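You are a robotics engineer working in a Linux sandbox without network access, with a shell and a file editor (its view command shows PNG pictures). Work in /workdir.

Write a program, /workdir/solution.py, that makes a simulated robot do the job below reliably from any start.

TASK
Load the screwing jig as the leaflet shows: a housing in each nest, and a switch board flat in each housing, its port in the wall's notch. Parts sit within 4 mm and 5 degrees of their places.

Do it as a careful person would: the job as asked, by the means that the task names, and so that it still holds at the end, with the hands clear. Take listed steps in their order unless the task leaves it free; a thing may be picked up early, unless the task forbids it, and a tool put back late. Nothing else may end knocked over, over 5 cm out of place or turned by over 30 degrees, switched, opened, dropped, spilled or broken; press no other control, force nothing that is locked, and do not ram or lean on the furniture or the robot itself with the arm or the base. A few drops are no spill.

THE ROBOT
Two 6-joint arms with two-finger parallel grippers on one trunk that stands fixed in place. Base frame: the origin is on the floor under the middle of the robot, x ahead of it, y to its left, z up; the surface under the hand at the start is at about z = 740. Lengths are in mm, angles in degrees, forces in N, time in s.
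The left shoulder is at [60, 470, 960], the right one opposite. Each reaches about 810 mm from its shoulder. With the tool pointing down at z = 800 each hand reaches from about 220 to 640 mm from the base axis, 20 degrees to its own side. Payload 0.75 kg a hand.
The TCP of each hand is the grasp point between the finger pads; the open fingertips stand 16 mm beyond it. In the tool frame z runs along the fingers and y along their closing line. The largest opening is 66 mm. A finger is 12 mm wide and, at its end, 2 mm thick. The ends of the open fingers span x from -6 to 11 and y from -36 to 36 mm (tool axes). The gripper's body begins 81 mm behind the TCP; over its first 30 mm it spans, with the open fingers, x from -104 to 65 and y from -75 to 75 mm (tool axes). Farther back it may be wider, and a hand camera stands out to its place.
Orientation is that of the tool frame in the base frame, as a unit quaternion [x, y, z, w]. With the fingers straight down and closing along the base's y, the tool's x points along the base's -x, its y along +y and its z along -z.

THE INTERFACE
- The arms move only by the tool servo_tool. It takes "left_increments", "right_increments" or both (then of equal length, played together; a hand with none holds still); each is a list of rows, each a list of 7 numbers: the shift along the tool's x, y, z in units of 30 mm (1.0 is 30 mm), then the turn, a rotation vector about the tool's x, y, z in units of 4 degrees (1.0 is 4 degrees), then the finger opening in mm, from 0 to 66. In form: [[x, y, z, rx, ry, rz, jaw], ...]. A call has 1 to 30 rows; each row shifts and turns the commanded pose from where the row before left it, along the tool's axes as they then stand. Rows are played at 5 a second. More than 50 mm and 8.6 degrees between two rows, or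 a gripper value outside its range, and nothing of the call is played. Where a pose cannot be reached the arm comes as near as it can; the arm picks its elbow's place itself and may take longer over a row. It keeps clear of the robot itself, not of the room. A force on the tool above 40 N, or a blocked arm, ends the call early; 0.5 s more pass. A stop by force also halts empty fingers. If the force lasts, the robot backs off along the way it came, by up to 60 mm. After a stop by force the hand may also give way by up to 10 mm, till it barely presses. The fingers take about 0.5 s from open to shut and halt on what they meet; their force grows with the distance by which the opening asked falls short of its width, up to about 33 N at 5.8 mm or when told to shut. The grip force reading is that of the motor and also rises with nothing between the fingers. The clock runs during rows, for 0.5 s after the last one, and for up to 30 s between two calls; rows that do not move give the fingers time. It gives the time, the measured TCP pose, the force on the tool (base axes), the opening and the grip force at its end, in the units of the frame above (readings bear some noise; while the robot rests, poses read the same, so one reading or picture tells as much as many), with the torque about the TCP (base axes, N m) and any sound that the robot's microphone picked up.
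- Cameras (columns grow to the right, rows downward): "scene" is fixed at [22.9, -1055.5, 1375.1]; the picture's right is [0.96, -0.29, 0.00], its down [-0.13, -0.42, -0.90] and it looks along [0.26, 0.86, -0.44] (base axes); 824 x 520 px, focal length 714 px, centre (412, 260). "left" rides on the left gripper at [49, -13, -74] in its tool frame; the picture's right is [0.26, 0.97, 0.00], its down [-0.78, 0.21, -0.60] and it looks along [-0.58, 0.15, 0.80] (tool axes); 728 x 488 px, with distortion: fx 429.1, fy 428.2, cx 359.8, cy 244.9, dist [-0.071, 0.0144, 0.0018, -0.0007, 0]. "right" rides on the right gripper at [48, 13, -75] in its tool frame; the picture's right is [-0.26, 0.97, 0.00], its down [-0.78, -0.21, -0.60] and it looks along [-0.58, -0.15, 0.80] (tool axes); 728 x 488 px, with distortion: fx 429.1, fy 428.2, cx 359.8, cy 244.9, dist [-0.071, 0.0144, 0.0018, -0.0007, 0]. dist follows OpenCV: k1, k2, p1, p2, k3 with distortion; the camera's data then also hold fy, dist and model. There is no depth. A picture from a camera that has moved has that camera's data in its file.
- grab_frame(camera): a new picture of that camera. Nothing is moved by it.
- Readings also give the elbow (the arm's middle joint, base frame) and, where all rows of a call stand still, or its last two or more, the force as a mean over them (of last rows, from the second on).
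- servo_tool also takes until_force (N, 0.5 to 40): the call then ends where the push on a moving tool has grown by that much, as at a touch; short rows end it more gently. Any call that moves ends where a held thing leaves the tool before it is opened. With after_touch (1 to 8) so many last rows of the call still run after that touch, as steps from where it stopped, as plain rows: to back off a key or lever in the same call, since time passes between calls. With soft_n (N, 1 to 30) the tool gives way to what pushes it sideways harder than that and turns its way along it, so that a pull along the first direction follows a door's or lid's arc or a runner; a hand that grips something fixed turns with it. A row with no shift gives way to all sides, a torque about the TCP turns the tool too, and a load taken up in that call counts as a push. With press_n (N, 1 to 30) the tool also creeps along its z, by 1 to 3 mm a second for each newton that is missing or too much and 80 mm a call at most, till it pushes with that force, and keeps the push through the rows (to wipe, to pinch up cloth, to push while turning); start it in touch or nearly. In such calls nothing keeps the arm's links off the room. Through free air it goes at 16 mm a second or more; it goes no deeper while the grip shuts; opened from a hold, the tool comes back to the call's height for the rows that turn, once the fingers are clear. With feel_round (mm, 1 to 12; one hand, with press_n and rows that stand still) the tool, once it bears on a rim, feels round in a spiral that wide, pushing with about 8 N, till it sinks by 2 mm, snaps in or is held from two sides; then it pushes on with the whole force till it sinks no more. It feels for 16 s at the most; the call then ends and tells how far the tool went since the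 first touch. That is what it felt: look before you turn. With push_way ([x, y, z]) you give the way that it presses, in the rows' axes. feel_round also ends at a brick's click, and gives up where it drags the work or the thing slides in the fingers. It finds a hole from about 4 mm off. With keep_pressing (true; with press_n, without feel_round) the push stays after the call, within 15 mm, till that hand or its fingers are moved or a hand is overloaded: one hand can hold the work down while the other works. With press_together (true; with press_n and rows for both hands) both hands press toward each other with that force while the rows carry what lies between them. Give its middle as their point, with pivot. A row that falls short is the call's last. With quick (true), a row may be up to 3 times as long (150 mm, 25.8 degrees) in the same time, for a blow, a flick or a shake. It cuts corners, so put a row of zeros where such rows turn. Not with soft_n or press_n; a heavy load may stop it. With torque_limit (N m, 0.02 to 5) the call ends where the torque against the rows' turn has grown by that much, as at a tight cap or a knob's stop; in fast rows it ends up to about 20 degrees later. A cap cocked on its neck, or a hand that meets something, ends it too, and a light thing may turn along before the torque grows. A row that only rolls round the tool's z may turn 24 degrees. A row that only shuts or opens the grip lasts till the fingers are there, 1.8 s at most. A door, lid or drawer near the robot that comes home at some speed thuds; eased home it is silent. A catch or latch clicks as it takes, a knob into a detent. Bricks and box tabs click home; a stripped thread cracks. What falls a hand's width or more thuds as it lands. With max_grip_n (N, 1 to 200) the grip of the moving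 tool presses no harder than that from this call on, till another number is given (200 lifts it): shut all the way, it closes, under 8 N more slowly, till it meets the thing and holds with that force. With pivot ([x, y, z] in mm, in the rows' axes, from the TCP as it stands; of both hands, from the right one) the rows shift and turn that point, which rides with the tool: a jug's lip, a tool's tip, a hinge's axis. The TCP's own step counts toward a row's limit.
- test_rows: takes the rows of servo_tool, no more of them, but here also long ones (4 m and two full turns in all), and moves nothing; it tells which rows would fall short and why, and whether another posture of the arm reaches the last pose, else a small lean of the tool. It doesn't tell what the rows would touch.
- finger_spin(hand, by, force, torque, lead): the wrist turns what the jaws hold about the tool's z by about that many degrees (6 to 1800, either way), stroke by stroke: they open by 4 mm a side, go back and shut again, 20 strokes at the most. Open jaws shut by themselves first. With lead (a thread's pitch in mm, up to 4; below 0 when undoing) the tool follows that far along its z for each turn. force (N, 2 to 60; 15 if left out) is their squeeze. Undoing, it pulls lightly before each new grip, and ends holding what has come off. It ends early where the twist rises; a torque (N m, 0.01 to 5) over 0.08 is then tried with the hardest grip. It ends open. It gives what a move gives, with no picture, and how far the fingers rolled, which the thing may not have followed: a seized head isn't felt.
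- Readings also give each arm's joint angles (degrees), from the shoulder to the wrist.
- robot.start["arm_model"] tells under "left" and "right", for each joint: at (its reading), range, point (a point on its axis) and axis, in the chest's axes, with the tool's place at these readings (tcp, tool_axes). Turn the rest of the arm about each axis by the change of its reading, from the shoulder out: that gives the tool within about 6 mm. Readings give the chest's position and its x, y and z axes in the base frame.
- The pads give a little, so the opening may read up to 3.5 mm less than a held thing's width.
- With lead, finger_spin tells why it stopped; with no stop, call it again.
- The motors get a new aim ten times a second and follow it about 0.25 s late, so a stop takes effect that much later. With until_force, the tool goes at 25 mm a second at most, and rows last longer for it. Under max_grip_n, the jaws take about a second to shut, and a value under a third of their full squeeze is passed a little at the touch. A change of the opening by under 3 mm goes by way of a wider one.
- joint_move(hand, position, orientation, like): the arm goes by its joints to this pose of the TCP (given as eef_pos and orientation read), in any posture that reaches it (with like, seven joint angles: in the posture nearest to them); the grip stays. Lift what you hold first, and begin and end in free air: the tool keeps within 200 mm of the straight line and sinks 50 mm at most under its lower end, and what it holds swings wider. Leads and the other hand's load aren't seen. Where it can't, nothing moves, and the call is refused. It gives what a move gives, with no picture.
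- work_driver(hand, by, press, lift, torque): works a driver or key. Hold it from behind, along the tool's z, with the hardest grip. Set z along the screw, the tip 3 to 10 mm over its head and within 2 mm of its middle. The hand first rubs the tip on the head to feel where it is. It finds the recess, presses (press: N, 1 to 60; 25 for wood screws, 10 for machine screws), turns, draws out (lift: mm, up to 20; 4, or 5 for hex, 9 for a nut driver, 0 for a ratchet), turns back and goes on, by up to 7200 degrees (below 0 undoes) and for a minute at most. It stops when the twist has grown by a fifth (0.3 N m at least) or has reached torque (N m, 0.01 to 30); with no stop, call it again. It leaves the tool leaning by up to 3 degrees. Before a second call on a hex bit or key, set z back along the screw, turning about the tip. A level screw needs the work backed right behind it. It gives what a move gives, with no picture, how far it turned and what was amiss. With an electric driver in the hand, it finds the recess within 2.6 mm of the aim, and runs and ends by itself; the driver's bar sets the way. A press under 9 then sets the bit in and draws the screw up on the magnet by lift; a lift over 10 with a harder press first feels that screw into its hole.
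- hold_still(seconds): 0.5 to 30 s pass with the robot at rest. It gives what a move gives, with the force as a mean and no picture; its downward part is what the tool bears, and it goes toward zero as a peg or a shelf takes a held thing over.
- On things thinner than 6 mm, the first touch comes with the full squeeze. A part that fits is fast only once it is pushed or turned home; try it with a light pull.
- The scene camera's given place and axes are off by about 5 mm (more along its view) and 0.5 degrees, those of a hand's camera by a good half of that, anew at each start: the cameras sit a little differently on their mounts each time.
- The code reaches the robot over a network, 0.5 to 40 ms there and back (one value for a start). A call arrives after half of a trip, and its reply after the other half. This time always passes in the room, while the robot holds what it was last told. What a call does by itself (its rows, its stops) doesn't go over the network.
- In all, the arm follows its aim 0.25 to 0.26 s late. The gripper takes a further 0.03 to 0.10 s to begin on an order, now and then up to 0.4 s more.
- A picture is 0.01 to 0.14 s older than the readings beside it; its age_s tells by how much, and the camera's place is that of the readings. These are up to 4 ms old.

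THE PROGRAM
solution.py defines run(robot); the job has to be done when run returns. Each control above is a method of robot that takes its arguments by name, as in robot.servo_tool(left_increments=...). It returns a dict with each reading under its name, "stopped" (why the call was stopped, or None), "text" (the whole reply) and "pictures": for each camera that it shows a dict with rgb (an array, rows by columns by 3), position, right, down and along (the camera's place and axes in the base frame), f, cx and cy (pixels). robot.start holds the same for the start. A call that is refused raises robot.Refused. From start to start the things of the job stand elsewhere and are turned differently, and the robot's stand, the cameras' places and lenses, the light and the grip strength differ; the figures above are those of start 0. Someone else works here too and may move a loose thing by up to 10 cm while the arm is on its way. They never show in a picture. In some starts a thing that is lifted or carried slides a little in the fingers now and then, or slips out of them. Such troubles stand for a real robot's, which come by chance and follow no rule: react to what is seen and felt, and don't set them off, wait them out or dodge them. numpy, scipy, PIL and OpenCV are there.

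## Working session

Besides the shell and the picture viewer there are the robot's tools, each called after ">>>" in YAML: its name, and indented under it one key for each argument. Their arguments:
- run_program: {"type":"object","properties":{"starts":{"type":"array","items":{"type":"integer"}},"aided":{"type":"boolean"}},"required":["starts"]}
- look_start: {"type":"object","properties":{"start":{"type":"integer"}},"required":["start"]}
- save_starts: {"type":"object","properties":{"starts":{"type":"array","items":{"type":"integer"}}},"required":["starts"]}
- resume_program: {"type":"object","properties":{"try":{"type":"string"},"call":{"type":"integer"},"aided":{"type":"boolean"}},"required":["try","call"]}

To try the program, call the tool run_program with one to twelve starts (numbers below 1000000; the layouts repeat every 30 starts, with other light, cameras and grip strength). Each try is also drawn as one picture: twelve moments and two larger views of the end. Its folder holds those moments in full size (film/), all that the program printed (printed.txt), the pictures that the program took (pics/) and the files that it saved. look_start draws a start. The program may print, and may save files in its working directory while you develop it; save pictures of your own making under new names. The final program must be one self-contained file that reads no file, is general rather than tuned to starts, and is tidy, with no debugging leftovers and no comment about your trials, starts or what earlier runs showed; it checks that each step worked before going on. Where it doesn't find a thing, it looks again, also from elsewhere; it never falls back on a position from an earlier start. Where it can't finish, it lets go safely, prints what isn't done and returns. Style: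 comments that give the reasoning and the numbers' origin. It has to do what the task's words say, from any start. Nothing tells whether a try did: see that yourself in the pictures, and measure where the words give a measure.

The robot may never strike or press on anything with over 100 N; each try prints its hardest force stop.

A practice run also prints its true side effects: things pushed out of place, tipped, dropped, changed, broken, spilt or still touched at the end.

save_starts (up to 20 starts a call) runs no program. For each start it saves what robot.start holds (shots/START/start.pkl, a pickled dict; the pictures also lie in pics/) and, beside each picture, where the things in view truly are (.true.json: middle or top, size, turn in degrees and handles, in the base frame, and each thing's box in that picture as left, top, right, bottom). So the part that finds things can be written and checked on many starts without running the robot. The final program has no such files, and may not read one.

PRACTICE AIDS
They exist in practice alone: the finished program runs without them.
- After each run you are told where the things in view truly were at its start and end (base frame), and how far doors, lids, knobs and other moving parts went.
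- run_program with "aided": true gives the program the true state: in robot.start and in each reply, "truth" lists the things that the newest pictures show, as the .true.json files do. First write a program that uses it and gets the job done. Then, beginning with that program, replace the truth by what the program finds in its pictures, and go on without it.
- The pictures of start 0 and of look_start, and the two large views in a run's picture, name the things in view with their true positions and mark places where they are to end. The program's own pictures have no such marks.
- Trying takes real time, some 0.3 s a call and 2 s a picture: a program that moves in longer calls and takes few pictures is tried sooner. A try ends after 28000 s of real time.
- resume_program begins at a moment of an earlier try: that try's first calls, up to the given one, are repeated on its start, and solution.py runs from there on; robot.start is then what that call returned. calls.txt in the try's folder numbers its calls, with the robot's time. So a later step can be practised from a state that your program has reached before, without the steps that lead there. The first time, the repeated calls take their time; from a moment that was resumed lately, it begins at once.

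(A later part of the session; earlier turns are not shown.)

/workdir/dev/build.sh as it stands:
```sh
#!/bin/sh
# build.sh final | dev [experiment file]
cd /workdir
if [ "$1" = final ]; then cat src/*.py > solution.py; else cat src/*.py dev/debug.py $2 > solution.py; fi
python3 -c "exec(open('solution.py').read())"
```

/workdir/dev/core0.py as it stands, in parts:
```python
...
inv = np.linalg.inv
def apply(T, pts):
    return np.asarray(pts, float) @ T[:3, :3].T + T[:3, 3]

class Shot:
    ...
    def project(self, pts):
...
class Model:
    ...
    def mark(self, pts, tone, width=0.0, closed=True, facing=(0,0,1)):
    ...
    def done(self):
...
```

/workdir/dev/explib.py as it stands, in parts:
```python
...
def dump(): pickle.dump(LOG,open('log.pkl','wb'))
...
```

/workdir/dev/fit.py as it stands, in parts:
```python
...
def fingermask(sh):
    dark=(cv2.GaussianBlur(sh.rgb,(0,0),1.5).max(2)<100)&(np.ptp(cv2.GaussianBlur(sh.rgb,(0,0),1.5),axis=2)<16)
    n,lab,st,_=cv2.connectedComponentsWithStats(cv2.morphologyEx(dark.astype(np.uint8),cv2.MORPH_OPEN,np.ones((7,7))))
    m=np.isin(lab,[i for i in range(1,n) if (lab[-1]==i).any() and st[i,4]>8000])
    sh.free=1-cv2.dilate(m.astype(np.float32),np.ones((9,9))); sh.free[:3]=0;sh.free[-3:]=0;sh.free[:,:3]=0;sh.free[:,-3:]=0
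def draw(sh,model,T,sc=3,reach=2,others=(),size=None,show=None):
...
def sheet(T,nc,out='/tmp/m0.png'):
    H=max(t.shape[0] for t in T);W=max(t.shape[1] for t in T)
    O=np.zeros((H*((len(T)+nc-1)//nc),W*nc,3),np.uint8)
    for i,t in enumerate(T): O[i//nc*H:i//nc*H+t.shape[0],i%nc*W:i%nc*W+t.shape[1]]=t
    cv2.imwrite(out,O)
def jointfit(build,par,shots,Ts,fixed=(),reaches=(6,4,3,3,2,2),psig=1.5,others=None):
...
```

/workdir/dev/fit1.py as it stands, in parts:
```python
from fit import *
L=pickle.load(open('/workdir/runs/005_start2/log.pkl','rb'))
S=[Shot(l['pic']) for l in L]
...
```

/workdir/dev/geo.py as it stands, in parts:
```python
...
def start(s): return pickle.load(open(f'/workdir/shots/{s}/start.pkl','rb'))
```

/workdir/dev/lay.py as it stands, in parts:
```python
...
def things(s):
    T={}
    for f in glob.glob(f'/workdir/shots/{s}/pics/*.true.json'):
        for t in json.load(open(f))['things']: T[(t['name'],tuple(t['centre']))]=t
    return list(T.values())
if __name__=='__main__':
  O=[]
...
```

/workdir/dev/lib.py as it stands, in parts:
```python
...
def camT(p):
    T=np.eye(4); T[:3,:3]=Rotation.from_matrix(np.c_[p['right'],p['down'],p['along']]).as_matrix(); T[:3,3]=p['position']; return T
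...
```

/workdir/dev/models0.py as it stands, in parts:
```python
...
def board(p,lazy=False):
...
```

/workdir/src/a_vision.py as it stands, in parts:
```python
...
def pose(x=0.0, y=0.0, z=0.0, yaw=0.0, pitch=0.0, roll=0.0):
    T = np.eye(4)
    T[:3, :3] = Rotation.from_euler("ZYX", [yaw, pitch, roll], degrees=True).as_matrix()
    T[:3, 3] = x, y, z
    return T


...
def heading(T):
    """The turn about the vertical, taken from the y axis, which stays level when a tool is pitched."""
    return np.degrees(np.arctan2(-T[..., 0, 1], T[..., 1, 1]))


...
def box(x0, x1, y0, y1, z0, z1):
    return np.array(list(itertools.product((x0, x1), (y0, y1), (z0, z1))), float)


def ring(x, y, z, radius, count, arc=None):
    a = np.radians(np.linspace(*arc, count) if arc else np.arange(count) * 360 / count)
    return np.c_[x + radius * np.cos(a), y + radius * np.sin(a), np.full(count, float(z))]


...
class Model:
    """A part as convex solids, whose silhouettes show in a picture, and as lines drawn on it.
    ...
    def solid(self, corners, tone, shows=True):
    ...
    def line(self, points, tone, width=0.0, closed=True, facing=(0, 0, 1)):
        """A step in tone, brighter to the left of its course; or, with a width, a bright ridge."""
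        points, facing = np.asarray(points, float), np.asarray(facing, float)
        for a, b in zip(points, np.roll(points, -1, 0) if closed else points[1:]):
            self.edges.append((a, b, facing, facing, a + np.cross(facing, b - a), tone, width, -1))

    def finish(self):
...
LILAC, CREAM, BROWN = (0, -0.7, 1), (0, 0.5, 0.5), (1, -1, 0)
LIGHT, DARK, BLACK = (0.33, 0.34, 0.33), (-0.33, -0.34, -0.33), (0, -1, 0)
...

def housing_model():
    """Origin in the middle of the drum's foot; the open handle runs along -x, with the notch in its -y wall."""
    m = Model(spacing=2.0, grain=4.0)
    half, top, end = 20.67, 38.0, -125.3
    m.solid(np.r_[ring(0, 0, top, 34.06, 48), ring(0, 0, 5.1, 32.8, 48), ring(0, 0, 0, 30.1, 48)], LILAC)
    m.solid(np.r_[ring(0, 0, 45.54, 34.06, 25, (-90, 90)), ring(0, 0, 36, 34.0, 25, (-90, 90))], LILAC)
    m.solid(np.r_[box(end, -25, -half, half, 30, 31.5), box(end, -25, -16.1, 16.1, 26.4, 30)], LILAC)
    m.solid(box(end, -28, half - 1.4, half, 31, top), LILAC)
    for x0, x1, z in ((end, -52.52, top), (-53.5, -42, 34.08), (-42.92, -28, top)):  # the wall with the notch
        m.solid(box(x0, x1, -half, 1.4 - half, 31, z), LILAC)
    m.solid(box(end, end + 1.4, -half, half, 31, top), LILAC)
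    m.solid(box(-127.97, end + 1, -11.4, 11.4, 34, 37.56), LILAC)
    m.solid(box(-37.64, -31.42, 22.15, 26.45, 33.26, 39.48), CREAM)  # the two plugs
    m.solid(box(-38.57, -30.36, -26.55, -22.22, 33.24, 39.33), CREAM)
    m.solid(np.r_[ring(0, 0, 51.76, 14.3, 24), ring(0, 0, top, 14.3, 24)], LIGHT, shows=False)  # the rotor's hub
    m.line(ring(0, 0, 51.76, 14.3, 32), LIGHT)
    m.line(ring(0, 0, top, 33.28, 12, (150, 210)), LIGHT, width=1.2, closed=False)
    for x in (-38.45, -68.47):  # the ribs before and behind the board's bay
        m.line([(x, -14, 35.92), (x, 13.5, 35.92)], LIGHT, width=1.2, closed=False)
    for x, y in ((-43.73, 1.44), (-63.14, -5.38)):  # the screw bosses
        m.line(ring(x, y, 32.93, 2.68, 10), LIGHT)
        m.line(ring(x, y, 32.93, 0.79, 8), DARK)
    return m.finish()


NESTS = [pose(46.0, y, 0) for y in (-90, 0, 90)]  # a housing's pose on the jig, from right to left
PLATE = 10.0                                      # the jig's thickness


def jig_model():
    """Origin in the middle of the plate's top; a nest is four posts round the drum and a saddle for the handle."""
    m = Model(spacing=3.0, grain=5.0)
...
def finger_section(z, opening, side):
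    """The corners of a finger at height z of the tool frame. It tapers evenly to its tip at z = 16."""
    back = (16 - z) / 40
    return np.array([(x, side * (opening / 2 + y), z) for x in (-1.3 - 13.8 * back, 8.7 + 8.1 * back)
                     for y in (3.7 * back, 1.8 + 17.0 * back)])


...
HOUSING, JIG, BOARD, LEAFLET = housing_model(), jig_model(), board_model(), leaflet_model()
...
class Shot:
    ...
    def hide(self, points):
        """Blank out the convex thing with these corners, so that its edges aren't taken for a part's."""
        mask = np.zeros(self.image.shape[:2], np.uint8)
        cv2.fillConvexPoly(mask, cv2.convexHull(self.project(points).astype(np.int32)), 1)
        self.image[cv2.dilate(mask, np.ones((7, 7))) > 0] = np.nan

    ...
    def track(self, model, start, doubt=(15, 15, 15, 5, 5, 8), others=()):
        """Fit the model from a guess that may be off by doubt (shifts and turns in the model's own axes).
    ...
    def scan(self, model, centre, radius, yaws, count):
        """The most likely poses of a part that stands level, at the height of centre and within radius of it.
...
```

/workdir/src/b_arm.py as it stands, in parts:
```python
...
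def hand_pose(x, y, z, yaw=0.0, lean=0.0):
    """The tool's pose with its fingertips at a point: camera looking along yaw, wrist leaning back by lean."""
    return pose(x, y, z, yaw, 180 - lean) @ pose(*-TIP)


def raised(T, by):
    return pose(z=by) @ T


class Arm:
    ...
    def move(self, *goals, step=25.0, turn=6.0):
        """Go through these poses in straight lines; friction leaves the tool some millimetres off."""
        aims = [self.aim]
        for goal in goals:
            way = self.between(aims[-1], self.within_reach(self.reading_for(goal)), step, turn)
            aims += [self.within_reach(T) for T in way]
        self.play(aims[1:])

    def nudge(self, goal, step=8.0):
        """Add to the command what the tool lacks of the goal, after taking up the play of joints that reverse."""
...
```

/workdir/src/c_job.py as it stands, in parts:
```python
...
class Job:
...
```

```bash
cd /workdir/dev && sed -n 120,170p core0.py; cat > rect.py <<'EOF'
from fit import *
L=pickle.load(open('/workdir/runs/005_start2/log.pkl','rb'))
par,Ts=pickle.load(open('h_fit.pkl','rb'))
for v,T in Ts.items():
    print(v, inv(T)[:3,3].round(0), end='; ')
def rect(v,z,x0,x1,y0,y1,sc):
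    s=Shot(L[v]['pic']); T=Ts[v]
    X,Y=np.meshgrid(np.arange(x0,x1,1/sc),np.arange(y1,y0,-1/sc)); P=np.stack([X,Y,X*0+z],-1)
    uv=s.project(apply(T,P)).astype(np.float32)
    im=cv2.remap(s.rgb[...,::-1].astype(np.uint8),uv[...,0],uv[...,1],cv2.INTER_CUBIC)
    for x in range((x0+9)//10*10,x1,10): cv2.line(im,(int((x-x0)*sc),0),(int((x-x0)*sc),8),(0,255,255),1); cv2.putText(im,str(x),(int((x-x0)*sc)-12,20),0,.4,(0,255,255),1)
    for y in range((y0+9)//10*10,y1,10): cv2.line(im,(0,int((y1-y)*sc)),(8,int((y1-y)*sc)),(0,255,255),1); cv2.putText(im,str(y),(10,int((y1-y)*sc)+4),0,.4,(0,255,255),1)
    return im
if __name__=='__main__':
    sheet([rect(int(v),float(sys.argv[1]),-135,42,-38,38,8) for v in sys.argv[2:]],1)
EOF
python3 rect.py 36.5 0
```

```text
    keep &= sample(shot.free, uv[None])[0] > 0.99
    idx, Q, uv = idx[keep], Q[keep], uv[keep]
    if len(idx) < 8: return None
    tang = model.T[idx] @ T[:3, :3].T
    d = shot.project(Q + 0.1 * tang) - uv
    n = np.c_[-d[:, 1], d[:, 0]] / np.linalg.norm(d, axis=1)[:, None]
    inner = apply(T, model.inner[idx]) - Q
    inner -= tang * (inner * tang).sum(1)[:, None]
    inner /= np.linalg.norm(inner, axis=1)[:, None]
    across = ((shot.project(Q + 0.1 * inner) - uv) * n).sum(1) * 10
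    n *= np.sign(across)[:, None]
    s = np.arange(-reach - 0.5, reach + 0.6, 0.5)
    def profile(shift):
        at = uv[:, None] + (s + shift[:, None])[..., None] * n[:, None]
        return (sample(shot.soft, at) * model.tone[idx][:, None]).sum(2)
    w = model.width[idx]
    half = np.where(w > 0, np.clip(w * np.abs(across) * 0.5 + 1.0, 1.5, 6), 1.0)
    a, m, b = profile(half), profile(0 * half), profile(-half)
    resp = np.where(w[:, None] > 0, (2 * m - a - b) / 2 - 0.25*np.abs(a-b), a - b)
    mid = resp[:, 1:-1]
    peak = (mid >= resp[:, :-2]) & (mid > resp[:, 2:]) & (mid > 4)
    merit = np.where(peak, np.sqrt(np.abs(mid)) * np.exp(-0.5 * (s[1:-1] / (0.7 * reach)) ** 2), 0)
    k = merit.argmax(1) + 1
    i = np.arange(len(idx))
    lo, top, hi = resp[i, k - 1], resp[i, k], resp[i, k + 1]
    off = s[k] + 0.25 * np.clip((hi - lo) / np.maximum(2 * top - lo - hi, 1e-3), -1, 1)
    weight = np.where(merit.max(1) > 0, np.clip(top / 20, 0, 1), 0)
    return idx, uv, n, off, weight

def track(shot, model, T, reaches=(10, 7, 5, 3, 2, 2), sigma=(20, 20, 20, 10, 10, 10), others=()):
    T0 = T
    for reach in reaches:
        m = match(shot, model, T, reach, others)
        if m is None: return T, 0, 0
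        idx, uv, n, off, weight = m
        P = model.P[idx]
        J = np.stack([((shot.project(apply(T @ twist(0.01 * e), P)) - uv) * n).sum(1) * 100 for e in np.eye(6)], 1)
        prior = np.diag(1 / np.square(sigma, dtype=float)) * 4
        gone = untwist(inv(T0) @ T)
        step = np.zeros(6)
        for scale in np.geomspace(reach, max(0.5, reach / 6), 6):
            w = weight / (1 + ((off - J @ step) / scale) ** 2) ** 2
            step = np.linalg.solve((J.T * w) @ J + prior, (J.T * w) @ off - prior @ gone)
        T = T @ twist(step)
    good = (np.abs(off - J @ step) < 1.0) & (weight > 0.3)
    return T, good.mean(), len(idx)
0 [-39. -26. 225.]; 1 [-38. -21. 177.]; 2 [-77. -17. 159.]; 3 [-111.  -16.  142.]; 4 [-103.   42.  153.]; 5 [-54.  78. 151.]; 6 [-57. 110. 119.]; 7 [-54.  48. 166.]; 8 [  5.  69. 151.]; 9 [ 26.  38. 158.]; 10 [-64. 116. 194.]; 11 [-147.  -22.  198.]; 12 [-77. -67. 150.]; 13 [-17. -76. 149.]; 14 [ -14. -106.  121.]; 
```

```bash
cd /workdir/dev && python3 rect.py 36.5 2 13 >/dev/null
```

```text
(no output)
```

View /tmp/m0.png

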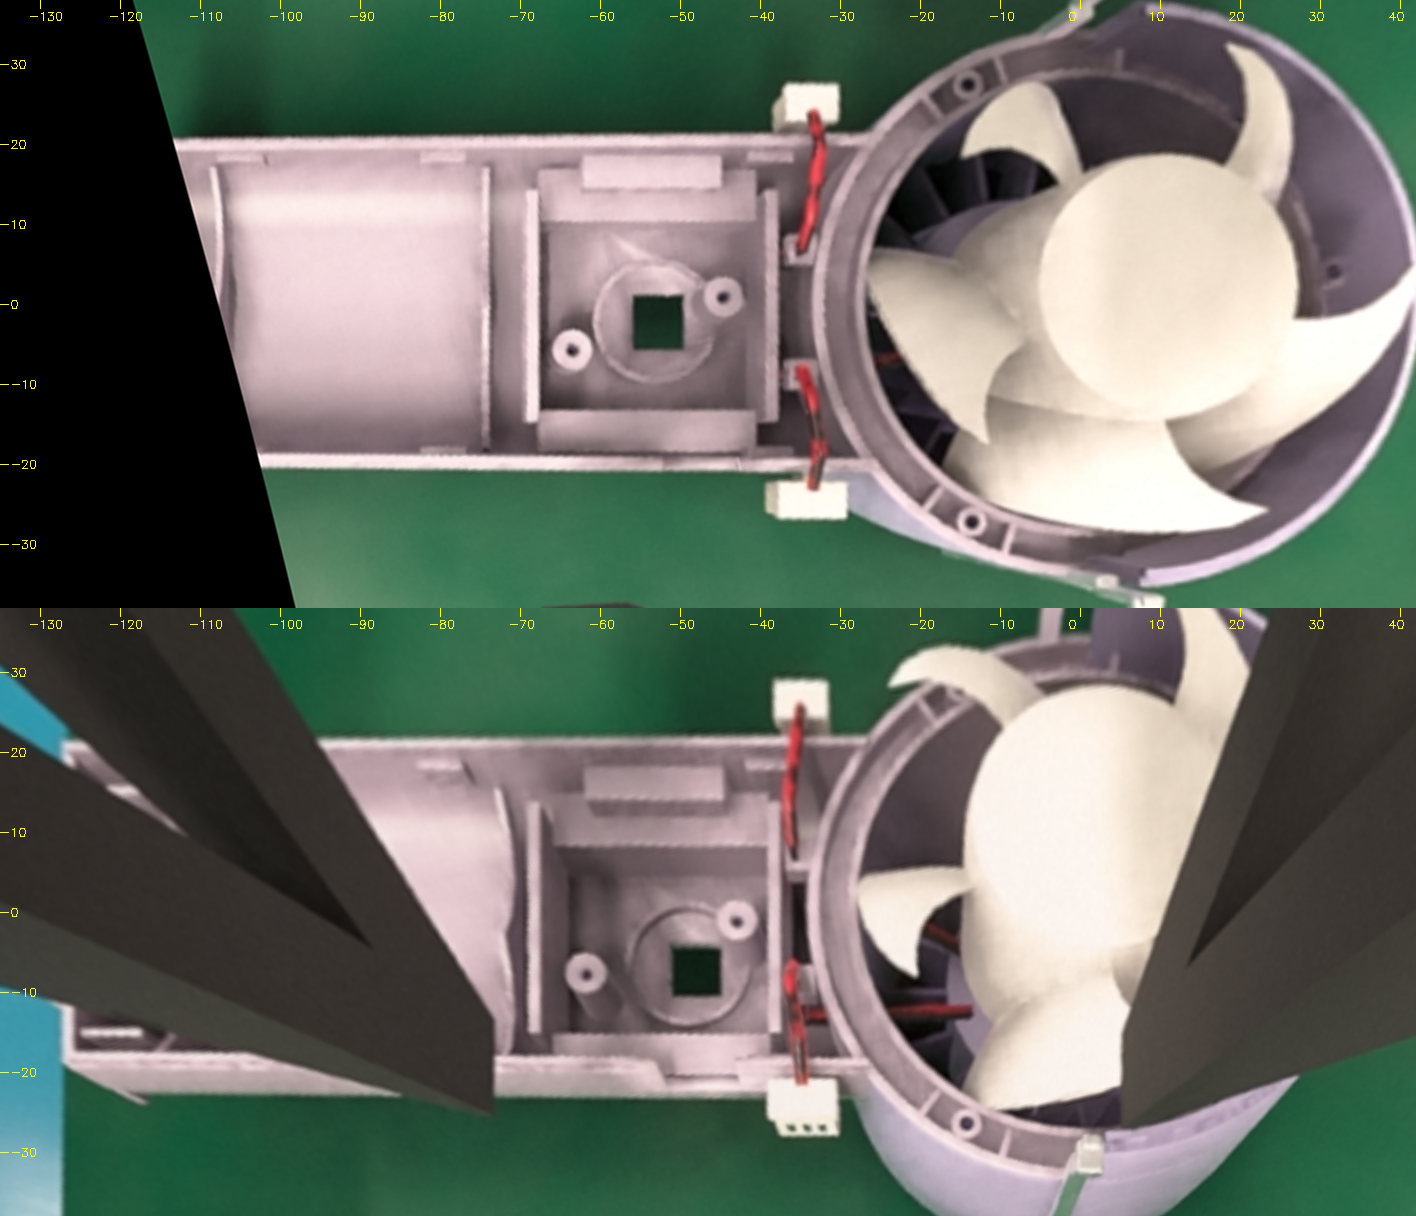

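```bash
cd /workdir/dev && cat > fit2.py <<'EOF'
from fit import *
import lib as N
L=pickle.load(open('/workdir/runs/005_start2/log.pkl','rb'))
par,Ts=pickle.load(open('h_fit.pkl','rb')); bpar,_=pickle.load(open('b_fit.pkl','rb'))
def newshots(run,kind,ns,minshare=.55):
    out=[]
    for r in pickle.load(open(f'/workdir/runs/{run}/shots.pkl','rb')):
        if r['n'] not in ns: continue
        rgb=cv2.imread(f'/workdir/runs/{run}/s%03d.png'%r['n'])[...,::-1]; pic={**r['pic'],'rgb':rgb}
        s=Shot(pic); t=N.Shot(pic,np.eye(4))
        for sd in (-1,1): t.hide(N.apply(inv(r['mount']),np.vstack([N.finger_section(z,r['opening'],sd) for z in range(16,-65,-8)])))
        s.free=np.isfinite(t.image[...,0]).astype(np.float32); s.free[:3]=0;s.free[-3:]=0;s.free[:,:3]=0;s.free[:,-3:]=0
        F=[f for f in r['fits'] if f[0]==kind and f[3]>minshare]
        if not F: continue
        f=max(F,key=lambda f:f[2]*f[3]); B=[f for f in r['fits'] if f[0]=='B' and f[3]>.7]
        out.append((s,f[1],[(board(bpar),B[-1][1])] if B and kind!='B' else []))
    return out
def housing2(p,lazy=False):
    p=type('P',(),p); m=Model(2.0,lazy)
    m.solid(np.r_[ring(0,0,p.zt,p.R,48),ring(0,0,p.zb,p.Rb,48),ring(0,0,0,p.R0,48)],LILAC)
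    m.solid(np.r_[ring(0,0,p.zr,p.R,25,-90,90),ring(0,0,p.zt-2,p.R-.05,25,-90,90)],LILAC)
    m.solid(np.r_[box(p.xe,-25,-p.W,p.W,p.zl,33.5),box(p.xe,-25,-p.Wf,p.Wf,p.zf,p.zl)[:4]],LILAC)
    m.solid(box(p.xe,-28,p.W-1.4,p.W,33,p.zt),LILAC)
    m.solid(box(p.xe,p.n0,-p.W,-p.W+1.4,33,p.zt),LILAC)
    m.solid(box(p.n1,-28,-p.W,-p.W+1.4,33,p.zt),LILAC)
    m.solid(box(p.n0-1,p.n1+1,-p.W,-p.W+1.4,33,p.zn),LILAC)
    m.solid(box(p.xe,p.xe+1.4,-p.W,p.W,33,p.zt),LILAC)
    m.solid(box(p.xt,p.xe+1,-p.yt,p.yt,34,p.ztab),LILAC)
    m.solid(box(p.plx0,p.plx1,p.ply0,p.ply1,p.plz0,p.plz1),CREAM)
    m.solid(box(p.prx0,p.prx1,p.pry0,p.pry1,p.prz0,p.prz1),CREAM)
    m.solid(np.r_[ring(0,0,p.zh,p.hub,24),ring(0,0,38,p.hub,24)],LIGHT,False)
    m.mark(ring(0,0,p.zh,p.hub,32),LIGHT)
    m.mark([(p.xrf,-14,p.zrib),(p.xrf,13.5,p.zrib)],LIGHT,1.2,False)
    m.mark([(p.xrr,-14,p.zrib),(p.xrr,13.5,p.zrib)],LIGHT,1.2,False)
    for x,y in ((p.bx0,p.by0),(p.bx1,p.by1)):
        m.mark(ring(x,y,p.zboss,p.rb,10),LIGHT); m.mark(ring(x,y,p.zboss,p.rh,8),DARK)
    m.mark(ring(0,0,p.zt,p.Rn,24,105,255),LIGHT,1.2,False)
    m.mark(ring(0,0,p.zi,p.Ri,24,105,255),LIGHT,1.0,False)
    for s in (-1,1):
        m.mark(ring(p.sx,s*p.sy,p.zs,p.sr,6),DARK)
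    for x in (p.xc0,p.xc1):
        m.mark([(x,-17,p.c3),(x,-11,p.c2),(x,-5,p.c1),(x,0,p.c0),(x,5,p.c1),(x,11,p.c2),(x,17,p.c3)],LIGHT,1.0,False)
    m.mark([(p.xe+2,-p.yw,p.zt),(p.n0-1,-p.yw,p.zt)],LIGHT,1.2,False)
    return m.done()
if __name__=='__main__':
    S=[Shot(l['pic']) for l in L[:15]]
    for s in S: fingermask(s)
    V=[(S[v],Ts[v],[]) for v in range(15)]+newshots('012_start2','H',range(9,13))+newshots('010_start2','H',range(1,99),.8)[::3]
    print(len(V))
    par.update(zl=32,Wf=17,zf=27,Ri=27.3,zi=37,sx=-14.2,sy=27.2,zs=37.5,sr=1.0,xc0=-74.8,xc1=-108.6,c0=32,c1=31,c2=31.5,c3=34,yw=20)
    par,TT=jointfit(housing2,par,[v[0] for v in V],[v[1] for v in V],('zt','xe'),(6,5,4,3,3,2,2),others=[v[2] for v in V])
    m=housing2(par); pickle.dump((par,TT),open('h2_fit.pkl','wb'))
    for v,T in zip(V,TT): print(track(v[0],m,T,(2,2),others=v[2])[1].round(2),end=' ')
    sheet([draw(V[i][0],m,TT[i],size=1300,others=V[i][2]) for i in (15,17)],1)
EOF
time python3 fit2.py
```

```text
40
reach 6 inl 0.883 med 0.273
reach 5 inl 0.884 med 0.279
reach 4 inl 0.884 med 0.271
reach 3 inl 0.884 med 0.262
reach 3 inl 0.888 med 0.256
reach 2 inl 0.887 med 0.244
reach 2 inl 0.887 med 0.247
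{'R': 33.97, 'Rb': 32.8, 'zb': 5.69, 'R0': 29.53, 'zt': 38, 'zr': 45.69, 'W': 20.65, 'Wb': 19.5, 'zl': 32.52, 'zf': 26.83, 'Wf': 17.29, 'xe': -125.3, 'xt': -127.76, 'yt': 11.1, 'ztab': 38.05, 'n0': -52.15, 'n1': -42.76, 'zn': 34.25, 'hub': 14.22, 'zh': 51.91, 'xrf': -38.35, 'xrr': -68.23, 'zrib': 36.13, 'bx0': -43.55, 'by0': 1.45, 'bx1': -62.89, 'by1': -5.37, 'zboss': 33.13, 'rb': 2.66, 'rh': 0.82, 'sx': -14.54, 'sy': 26.9, 'zs': 38.17, 'Rn': 33.22, 'Ri': 27.3, 'zi': 37.0, 'plx0': -37.52, 'plx1': -31.28, 'ply0': 22.33, 'ply1': 26.42, 'plz0': 33.61, 'plz1': 39.7, 'prx0': -38.34, 'prx1': -30.32, 'pry0': -26.36, 'pry1': -22.23, 'prz0': 33.3, 'prz1': 39.62, 'sr': 0.86, 'xc0': -74.19, 'xc1': -109.12, 'c0': 32.0, 'c1': 31.0, 'c2': 31.36, 'c3': 33.3, 'yw': 19.85}
weak: ['Wb', 'zf', 'Wf', 'Ri', 'zi', 'c0', 'c1', 'c2', 'c3']
0.93 0.9 0.88 0.9 0.93 0.87 0.72 0.86 0.88 0.89 0.93 0.89 0.81 0.8 0.78 0.87 0.8 0.77 0.75 0.95 0.88 0.88 0.91 0.89 0.88 0.93 0.9 0.94 0.9 0.84 0.86 0.91 0.85 0.92 0.96 0.96 0.92 0.94 0.94 0.88 
real	0m12.758s
user	0m14.393s
sys	0m1.442s
```

View /tmp/m0.png

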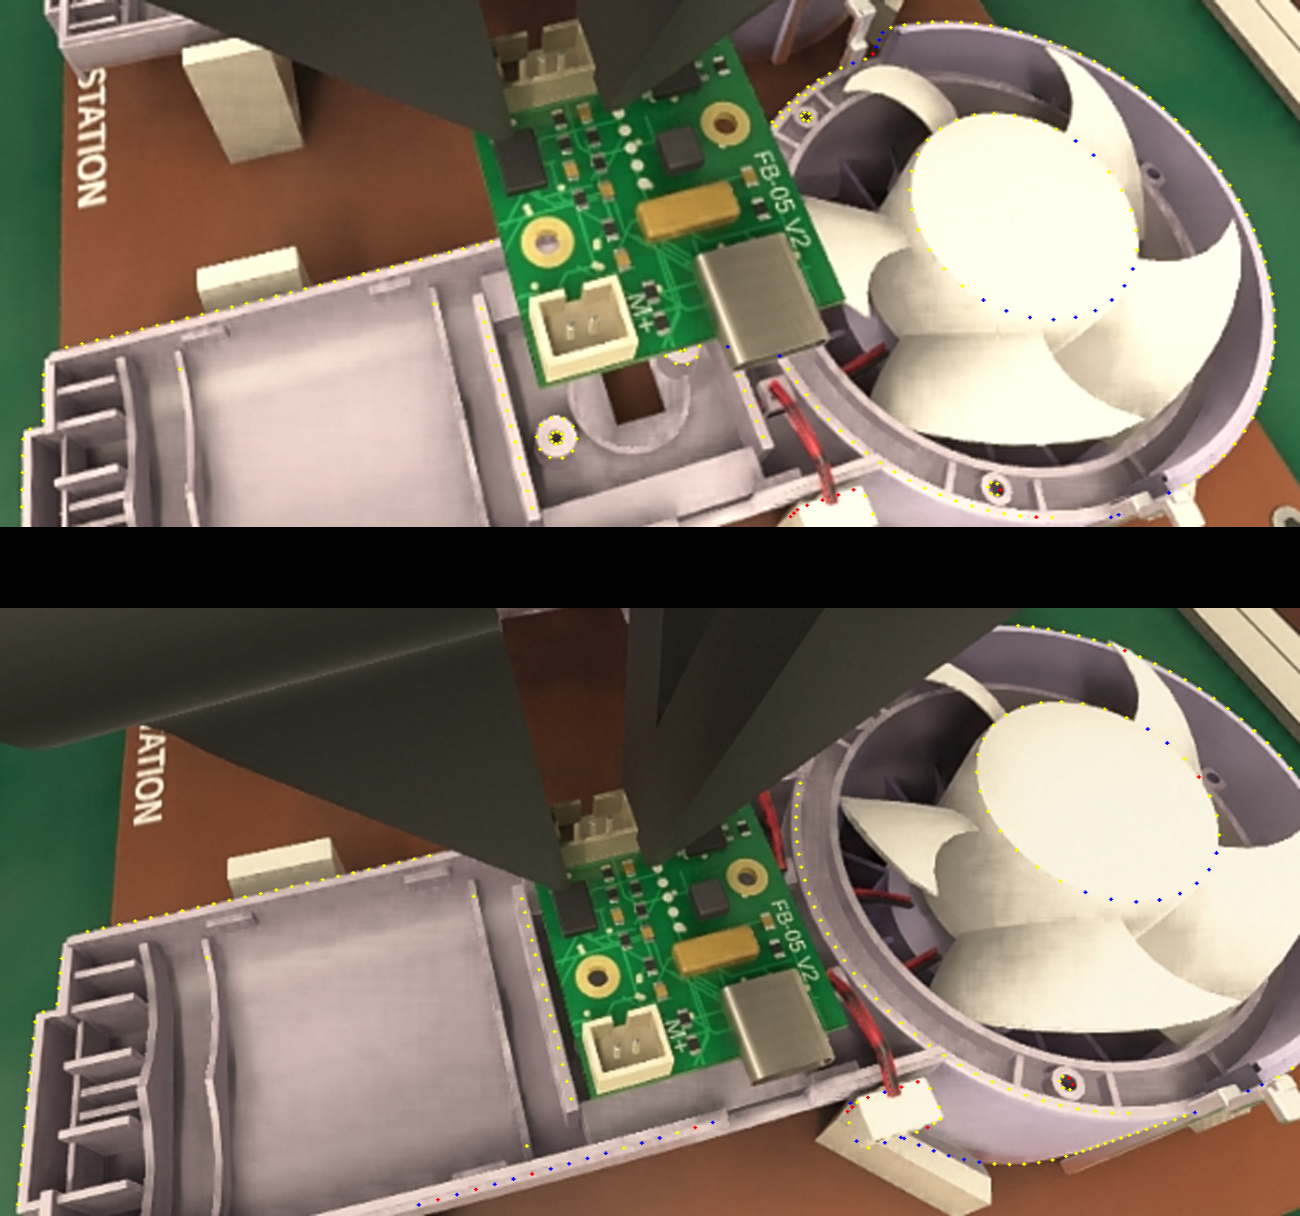

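```bash
cd /workdir/dev && python3 - <<'EOF'
s=open('fit2.py').read()
a=s.index("    m.solid(np.r_[box(p.xe,-25,-p.W,p.W,p.zl,33.5)"); b=s.index("    m.solid(box(p.xe,p.xe+1.4")
s=s[:a]+'''    m.solid(box(p.xe,-25,-p.Wf+.3,p.Wf-.3,p.zf+.3,p.zf+1.5),LILAC,False)
    for s,x0,x1,z in ((1,p.xe,-26,p.zt),(-1,p.xe,p.n0,p.zt),(-1,p.n0,p.n1,p.zn),(-1,p.n1,-26,p.zt)):
        m.solid(np.array([(x,s*y,h) for x in (x0,x1) for y,h in ((p.W,z),(p.W-1.4,z),(p.W,p.zl),(p.Wf,p.zf))]),LILAC)
'''+s[b:]
s=s.replace("-p.W,p.W,33,p.zt),LILAC)","-p.W,p.W,32.5,p.zt),LILAC)")
s=s.replace("    m.mark([(p.xe+2,-p.yw,p.zt),(p.n0-1,-p.yw,p.zt)],LIGHT,1.2,False)\n","").replace("zi=37,","zi=38,").replace("zs=37.5","zs=38").replace("c0=32,c1=31,c2=31.5,c3=34","c0=32.5,c1=30.5,c2=30.5,c3=33")
open('fit2.py','w').write(s)
EOF
time python3 fit2.py
```

```text
40
reach 6 inl 0.84 med 0.245
reach 5 inl 0.874 med 0.249
reach 4 inl 0.885 med 0.241
reach 3 inl 0.884 med 0.232
reach 3 inl 0.885 med 0.232
reach 2 inl 0.884 med 0.225
reach 2 inl 0.884 med 0.222
{'R': 34.0, 'Rb': 32.78, 'zb': 5.59, 'R0': 29.57, 'zt': 38, 'zr': 45.79, 'W': 20.64, 'Wb': 19.5, 'zl': 33.71, 'zf': 29.52, 'Wf': 19.5, 'xe': -125.3, 'xt': -127.84, 'yt': 11.15, 'ztab': 37.87, 'n0': -52.42, 'n1': -42.91, 'zn': 34.35, 'hub': 14.25, 'zh': 51.94, 'xrf': -38.42, 'xrr': -68.34, 'zrib': 36.17, 'bx0': -43.62, 'by0': 1.46, 'bx1': -62.98, 'by1': -5.35, 'zboss': 33.17, 'rb': 2.66, 'rh': 0.82, 'sx': -14.61, 'sy': 26.92, 'zs': 38.27, 'Rn': 33.26, 'Ri': 28.38, 'zi': 38.58, 'plx0': -37.56, 'plx1': -31.29, 'ply0': 22.36, 'ply1': 26.46, 'plz0': 33.59, 'plz1': 39.67, 'prx0': -38.44, 'prx1': -30.41, 'pry0': -26.38, 'pry1': -22.26, 'prz0': 33.36, 'prz1': 39.67, 'sr': 0.86, 'xc0': -74.21, 'xc1': -109.15, 'c0': 32.9, 'c1': 30.68, 'c2': 30.14, 'c3': 33.11, 'yw':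 20.0}
weak: ['Wb', 'zl', 'yw']
0.93 0.92 0.86 0.87 0.92 0.85 0.74 0.86 0.85 0.77 0.89 0.9 0.89 0.85 0.8 0.9 0.88 0.86 0.82 0.94 0.87 0.86 0.9 0.9 0.88 0.93 0.88 0.93 0.88 0.83 0.83 0.9 0.84 0.93 0.93 0.92 0.9 0.94 0.95 0.85 
real	0m13.389s
user	0m15.522s
sys	0m1.933s
```

View /tmp/m0.png

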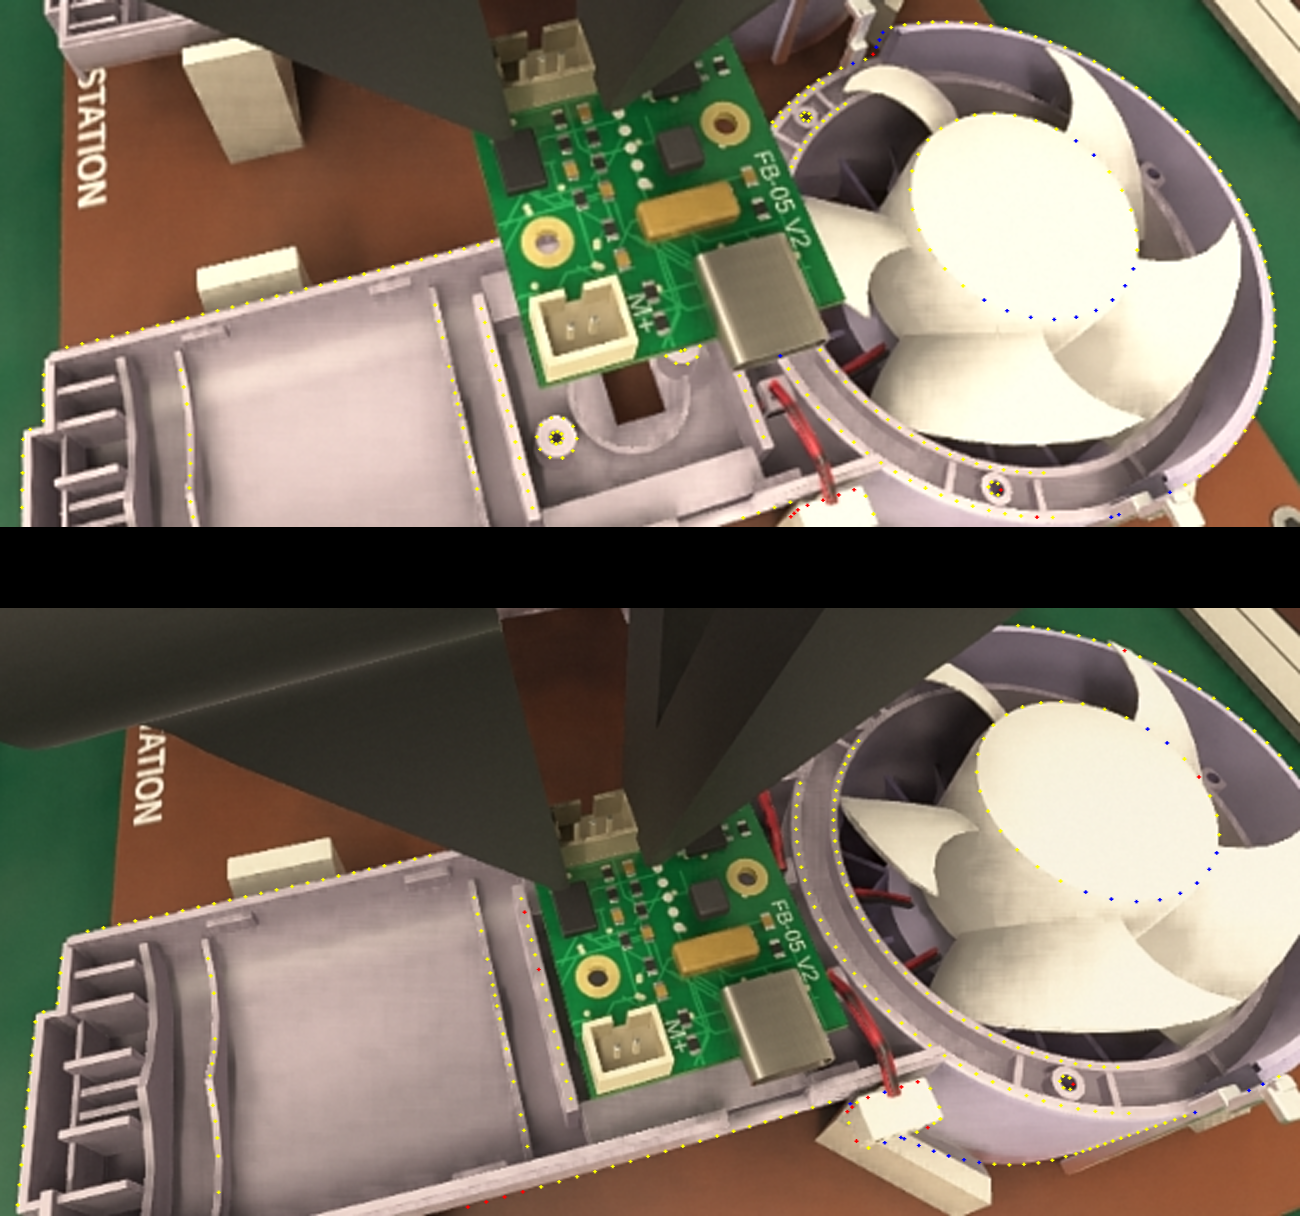

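```bash
cd /workdir && python3 - <<'EOF'
s=open('src/a_vision.py').read()
a=s.index('def housing_model'); b=s.index('NESTS = ')
s=s[:a]+'''def housing_model():
    """Origin in the middle of the drum's foot; the open handle runs along -x, with the notch in its -y wall."""
    m = Model(spacing=2.0, grain=4.0)
    half, top, end = 20.64, 38.0, -125.3
    m.solid(np.r_[ring(0, 0, top, 34.0, 48), ring(0, 0, 5.6, 32.8, 48), ring(0, 0, 0, 29.6, 48)], LILAC)
    m.solid(np.r_[ring(0, 0, 45.8, 34.0, 25, (-90, 90)), ring(0, 0, 36, 33.95, 25, (-90, 90))], LILAC)
    m.solid(box(end, -25, -17, 17, 27.2, 29), LILAC, shows=False)  # the handle's floor, and its walls
    for side, x0, x1, z in ((1, end, -26, top), (-1, end, -52.42, top), (-1, -52.42, -42.91, 34.35),
                            (-1, -42.91, -26, top)):
        section = (half - 1.4, z), (half, z), (half, 33.7), (19.5, 29.5), (17.3, 26.8)
        m.solid(np.array([(x, side * y, h) for x in (x0, x1) for y, h in section]), LILAC)
    m.solid(box(end, end + 1.4, -half, half, 32.5, top), LILAC)
    m.solid(box(-127.84, end + 1, -11.15, 11.15, 34, 37.87), LILAC)
    m.solid(box(-37.56, -31.29, 22.36, 26.46, 33.59, 39.67), CREAM)  # the two plugs
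    m.solid(box(-38.44, -30.41, -26.38, -22.26, 33.36, 39.67), CREAM)
    m.solid(np.r_[ring(0, 0, 51.94, 14.25, 24), ring(0, 0, top, 14.25, 24)], LIGHT, shows=False)  # the rotor's hub
    m.line(ring(0, 0, 51.94, 14.25, 32), LIGHT)
    for radius, z in ((33.26, top), (28.38, 38.58)):  # the drum's double rim
        m.line(ring(0, 0, z, radius, 24, (105, 255)), LIGHT, width=1.1, closed=False)
    for x in (-38.42, -68.34):  # the ribs before and behind the board's bay
        m.line([(x, -14, 36.17), (x, 13.5, 36.17)], LIGHT, width=1.2, closed=False)
    for x in (-74.21, -109.15):  # the batteries' cradles
        course = zip((-17, -11, -5, 0, 5, 11, 17), (33.1, 30.1, 30.7, 32.9, 30.7, 30.1, 33.1))
        m.line([(x, y, z) for y, z in course], LIGHT, width=1.0, closed=False)
    for x, y in ((-43.62, 1.46), (-62.98, -5.35)):  # the screw bosses
        m.line(ring(x, y, 33.17, 2.66, 10), LIGHT)
        m.line(ring(x, y, 33.17, 0.82, 8), DARK)
    return m.finish()


'''+s[b:]
open('src/a_vision.py','w').write(s)
EOF
cat > dev/an6.py <<'EOF'
from lib import *
for run in sys.argv[1:]:
    M=pickle.load(open(glob.glob(f'/workdir/runs/{run}*')[0]+'/moves.pkl','rb'))
    for side in ('right','left'):
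        ms=[m for m in M if m['side']==side]
        for p,m in zip(ms,ms[1:]):
            if m['goal'] is None: continue
            J=(m['J']+m['J1'])/2
            cmd=np.degrees(np.linalg.solve(J,m['wa']-p['wa'])); act=np.degrees(np.linalg.solve(J,m['w']-m['w0']))
            if np.abs(cmd).max()<4: print(side[0],'r%3.0f'%norm(m['w']),'cmd',cmd,'act',act,'dead',cmd-act,'s0',np.degrees(m['slack0']),'err',(m['read']-m['goal'])[:3,3].round(1))
EOF
cd dev; python3 an6.py 010 | head -60
```

```text
Traceback (most recent call last):
  File "/workdir/dev/an6.py", line 3, in <module>
    M=pickle.load(open(glob.glob(f'/workdir/runs/{run}*')[0]+'/moves.pkl','rb'))
                  ~~~~^^^^^^^^^^^^^^^^^^^^^^^^^^^^^^^^^^^^^^^^^^^^^^^^^^^^^^^^^
FileNotFoundError: [Errno 2] No such file or directory: '/workdir/runs/010_start2/moves.pkl'
```

```bash
cd /workdir/dev && cat lay.py | head -20; cat > t4.py <<'EOF'
from lib import *
from lay import things
for s in range(0,30):
    st=pickle.load(open(f'/workdir/shots/{s}/start.pkl','rb')); pic=st['pictures']['right']
    tr=json.load(open(glob.glob(f'/workdir/shots/{s}/pics/*right.true.json')[0]))
    tr=tr if isinstance(tr,list) else tr.get('things',tr)
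    B=[t for t in tr if 'board' in t['name']]
    if s==0: print(tr[0])
    if not B: continue
    sh=Shot(pic,camT(pic)); c=np.mean([b['middle'] for b in B],0) if 'middle' in B[0] else None
    t=time.time(); F=[sh.track(BOARD,T) for T in sh.scan(BOARD,np.r_[c[:2],754],110,np.arange(0,360,10),6)]
    print(s,len(B),'d%.0f'%norm(c-sh.camera[:3,3]),'t%.1f'%(time.time()-t),[(int(min(norm(f.pose[:2,3]-b['middle'][:2]) for b in B)),int(heading(f.pose)),f.count,round(float(f.share),2)) for f in F])
EOF
python3 t4.py 2>&1 | tail -25
```

```text
import json,glob,cv2,numpy as np
def things(s):
    T={}
    for f in glob.glob(f'/workdir/shots/{s}/pics/*.true.json'):
        for t in json.load(open(f))['things']: T[(t['name'],tuple(t['centre']))]=t
    return list(T.values())
if __name__=='__main__':
  O=[]
  for s in range(30):
    im=np.full((230,330,3),255,np.uint8)
    P=lambda p:(int(165-p[1]/3),int(275-p[0]/3))
    def rect(c,a,x0,x1,y0,y1,col):
        a=np.radians(a);R=np.array([[np.cos(a),-np.sin(a)],[np.sin(a),np.cos(a)]])
        cv2.polylines(im,[np.array([P(np.array(c[:2])+R@q) for q in [(x0,y0),(x1,y0),(x1,y1),(x0,y1)]])],True,col,1,cv2.LINE_AA)
    cv2.line(im,P((190,500)),P((190,-500)),(0,0,0))
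    for y,c in((470,(255,200,200)),(-470,(200,200,255))): cv2.circle(im,P((60,y)),596//3,c)
    B=sorted(t['centre'] for t in things(s) if t['name']=='switch board')
    for t in things(s):
        if t['name']=='switch board': rect(t['centre'],0,-14,14,-16,16,(0,150,0))
        if t['name']=='leaflet': rect(t['centre'],t['yaw'],-210,210,-96,96,(0,0,0))
{'name': 'open fan housing', 'centre': [342.0, 78.0, 765.0], 'size': [78.0, 167.0, 50.0], 'yaw': 99.0, 'tilt': 0, 'foot_top_z': [740.0, 790.0], 'box': [477, -11, 582, 121]}
Traceback (most recent call last):
  File "/workdir/dev/t4.py", line 11, in <module>
    t=time.time(); F=[sh.track(BOARD,T) for T in sh.scan(BOARD,np.r_[c[:2],754],110,np.arange(0,360,10),6)]
                                                                     ~^^^^
TypeError: 'NoneType' object is not subscriptable
```

```bash
cd /workdir/dev && sed -i "s/'middle'/'centre'/g" t4.py && python3 t4.py 2>&1 | tail -25; python3 - <<'EOF'
from lay import things
import numpy as np
R=[]
for s in range(30):
    B=sorted(t['centre'] for t in things(s) if t['name']=='switch board')
    if len(B)==3: j=np.array(B[1][:2])+(10,210); R.append((s,int(j[0]),int(j[1]),int(np.hypot(j[0]-13.3-60,j[1]+90+13.3+470))))
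print(R)
print([t for t in things(0) if t['name']=='switch board'][0])
EOF
```

```text
5 3 d409 t1.1 [(8, 0, 353, 0.9), (6, 0, 351, 0.9), (17, 152, 345, 0.28), (14, -27, 353, 0.3), (16, 109, 343, 0.29), (3, -6, 352, 0.27)]
6 3 d431 t1.2 [(35, 5, 351, 0.78), (29, 6, 352, 0.78), (27, 6, 349, 0.77), (31, 158, 343, 0.29), (36, 38, 346, 0.33), (33, 157, 343, 0.27)]
7 3 d432 t1.2 [(43, -1, 155, 0.8), (96, 149, 343, 0.11), (102, -108, 348, 0.12), (104, -38, 352, 0.15), (41, 102, 308, 0.23), (98, 161, 343, 0.15)]
8 3 d488 t1.1 [(33, -5, 351, 0.83), (28, -5, 350, 0.82), (22, 11, 351, 0.26), (34, 27, 344, 0.28), (31, 27, 345, 0.31), (24, 8, 349, 0.24)]
9 3 d505 t1.1 [(32, 0, 352, 0.82), (34, -1, 353, 0.77), (30, 39, 347, 0.21), (25, -27, 352, 0.32), (21, 152, 343, 0.27), (32, 37, 349, 0.24)]
10 3 d405 t1.1 [(22, -1, 349, 0.83), (11, 29, 343, 0.32), (19, 29, 343, 0.29), (23, 120, 337, 0.25), (13, -125, 340, 0.22), (91, -38, 352, 0.19)]
11 3 d448 t1.1 [(23, 0, 351, 0.8), (24, 0, 351, 0.85), (20, 0, 352, 0.51), (25, 152, 342, 0.3), (25, 152, 339, 0.29), (13, -8, 351, 0.33)]
12 3 d492 t1.2 [(11, 0, 350, 0.82), (12, 1, 343, 0.83), (22, 0, 353, 0.65), (33, 33, 342, 0.32), (37, 32, 345, 0.33), (23, 149, 341, 0.3)]
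13 3 d485 t1.2 [(32, -1, 352, 0.85), (33, -1, 352, 0.84), (24, -119, 351, 0.29), (36, -6, 351, 0.31), (25, 152, 339, 0.29), (39, -8, 352, 0.31)]
14 3 d423 t1.0 [(26, -4, 349, 0.79), (19, 30, 345, 0.26), (23, -178, 322, 0.31), (14, 27, 346, 0.32), (31, -12, 348, 0.28), (85, -111, 350, 0.15)]
15 3 d469 t1.1 [(23, 2, 335, 0.83), (22, 2, 350, 0.86), (42, 151, 339, 0.3), (35, 152, 339, 0.3), (39, 6, 303, 0.35), (41, 7, 350, 0.31)]
16 3 d446 t1.3 [(14, 1, 351, 0.82), (12, 1, 324, 0.84), (16, 152, 336, 0.27), (17, 151, 338, 0.28), (23, -59, 350, 0.22), (7, -9, 350, 0.23)]
17 3 d455 t1.1 [(18, 2, 351, 0.83), (20, 1, 350, 0.81), (17, 1, 264, 0.88), (16, -26, 351, 0.29), (18, 153, 339, 0.28), (8, 19, 352, 0.26)]
18 3 d451 t1.1 [(4, -2, 352, 0.91), (8, -2, 352, 0.89), (2, -2, 331, 0.85), (15, 149, 344, 0.28), (19, 149, 344, 0.31), (21, 150, 339, 0.3)]
19 3 d463 t1.3 [(11, 1, 322, 0.82), (28, 31, 343, 0.31), (30, 11, 269, 0.31), (19, 23, 346, 0.36), (28, -57, 341, 0.23), (15, 117, 328, 0.27)]
20 3 d498 t1.1 [(28, -3, 351, 0.79), (27, -2, 222, 0.85), (18, 77, 338, 0.32), (15, -28, 353, 0.31), (21, 17, 303, 0.35), (19, 27, 345, 0.31)]
21 3 d464 t1.1 [(27, 0, 352, 0.86), (26, 0, 351, 0.85), (28, 0, 350, 0.83), (31, 152, 344, 0.31), (30, -25, 352, 0.32), (31, 153, 343, 0.31)]
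22 3 d529 t1.1 [(48, 0, 350, 0.76), (30, 0, 350, 0.71), (50, 41, 344, 0.25), (39, 40, 345, 0.23), (23, -147, 344, 0.3), (44, 179, 337, 0.31)]
23 3 d463 t1.1 [(27, 0, 350, 0.79), (25, 23, 344, 0.28), (26, 32, 343, 0.29), (18, 32, 343, 0.35), (25, -145, 348, 0.28), (27, -60, 350, 0.24)]
24 3 d439 t1.1 [(22, 0, 351, 0.85), (22, 0, 352, 0.89), (20, 0, 199, 0.89), (20, -27, 352, 0.31), (16, 152, 339, 0.32), (19, 121, 341, 0.31)]
25 3 d450 t1.2 [(12, -1, 328, 0.75), (22, 32, 343, 0.31), (28, 29, 343, 0.28), (39, 9, 296, 0.27), (28, 152, 334, 0.26), (74, 150, 339, 0.19)]
26 3 d410 t1.1 [(21, -4, 352, 0.91), (20, -4, 353, 0.86), (7, 146, 344, 0.28), (7, 146, 339, 0.3), (23, 144, 339, 0.27), (16, 179, 353, 0.31)]
27 3 d549 t0.9 [(21, -5, 351, 0.81), (29, -4, 351, 0.78), (46, 67, 336, 0.32), (40, 141, 339, 0.32), (35, 138, 338, 0.28), (40, -20, 352, 0.34)]
28 3 d452 t0.8 [(23, -3, 351, 0.76), (24, -3, 352, 0.75), (25, -3, 350, 0.71), (12, -29, 352, 0.25), (28, 148, 339, 0.25), (12, 141, 338, 0.24)]
29 3 d514 t1.0 [(40, -1, 353, 0.81), (37, -1, 351, 0.58), (31, 152, 339, 0.3), (39, 36, 347, 0.27), (33, 179, 343, 0.33), (42, 136, 339, 0.27)]
[(0, 375, -119, 545), (1, 375, -119, 545), (2, 375, -219, 465), (3, 425, -119, 574), (4, 325, -119, 519), (5, 325, -219, 434), (6, 325, -169, 476), (7, 325, -119, 519), (8, 325, -219, 434), (9, 375, -169, 504), (10, 325, -119, 519), (11, 375, -169, 504), (12, 375, -219, 465), (13, 375, -69, 587), (14, 375, -119, 545), (15, 325, -169, 476), (16, 325, -219, 434), (17, 325, -219, 434), (18, 325, -169, 476), (19, 325, -169, 476), (20, 375, -219, 465), (21, 325, -169, 476), (22, 425, -169, 535), (23, 325, -169, 476), (24, 325, -169, 476), (25, 325, -219, 434), (26, 425, -219, 499), (27, 425, -219, 499), (28, 425, -119, 574), (29, 475, -219, 535)]
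{'name': 'switch board', 'centre': [303.0, -329.0, 755.0], 'size': [35.0, 28.0, 9.0], 'yaw': -90.0, 'tilt': 0, 'foot_top_z': [751.0, 760.0]}
```

```bash
cd /workdir && cat > dev/x2.py <<'EOF'
def experiment(robot):
    job=Job(robot); arm=job.right; rng=np.random.default_rng(1)
    arm.aim[:3,:3]=pose(pitch=180)[:3,:3]
    job.left.move(hand_pose(300,420,1000))
    for x,y,yaw in ((260,-330,90),(330,-150,90),(360,20,90)):
        arm.move(raised(arm.pose,0),hand_pose(x,y,960,yaw),hand_pose(x,y,860,yaw))
        for i in range(9):
            g=hand_pose(*(np.array([x,y,850])+rng.uniform(-1,1,3)*(1.5 if i%3 else 5)),yaw)
            for _ in range(4): arm.nudge(g)
        arm.move(raised(arm.pose,100))
EOF
dev/build.sh dev dev/x2.py
```

```text
(no output)
```

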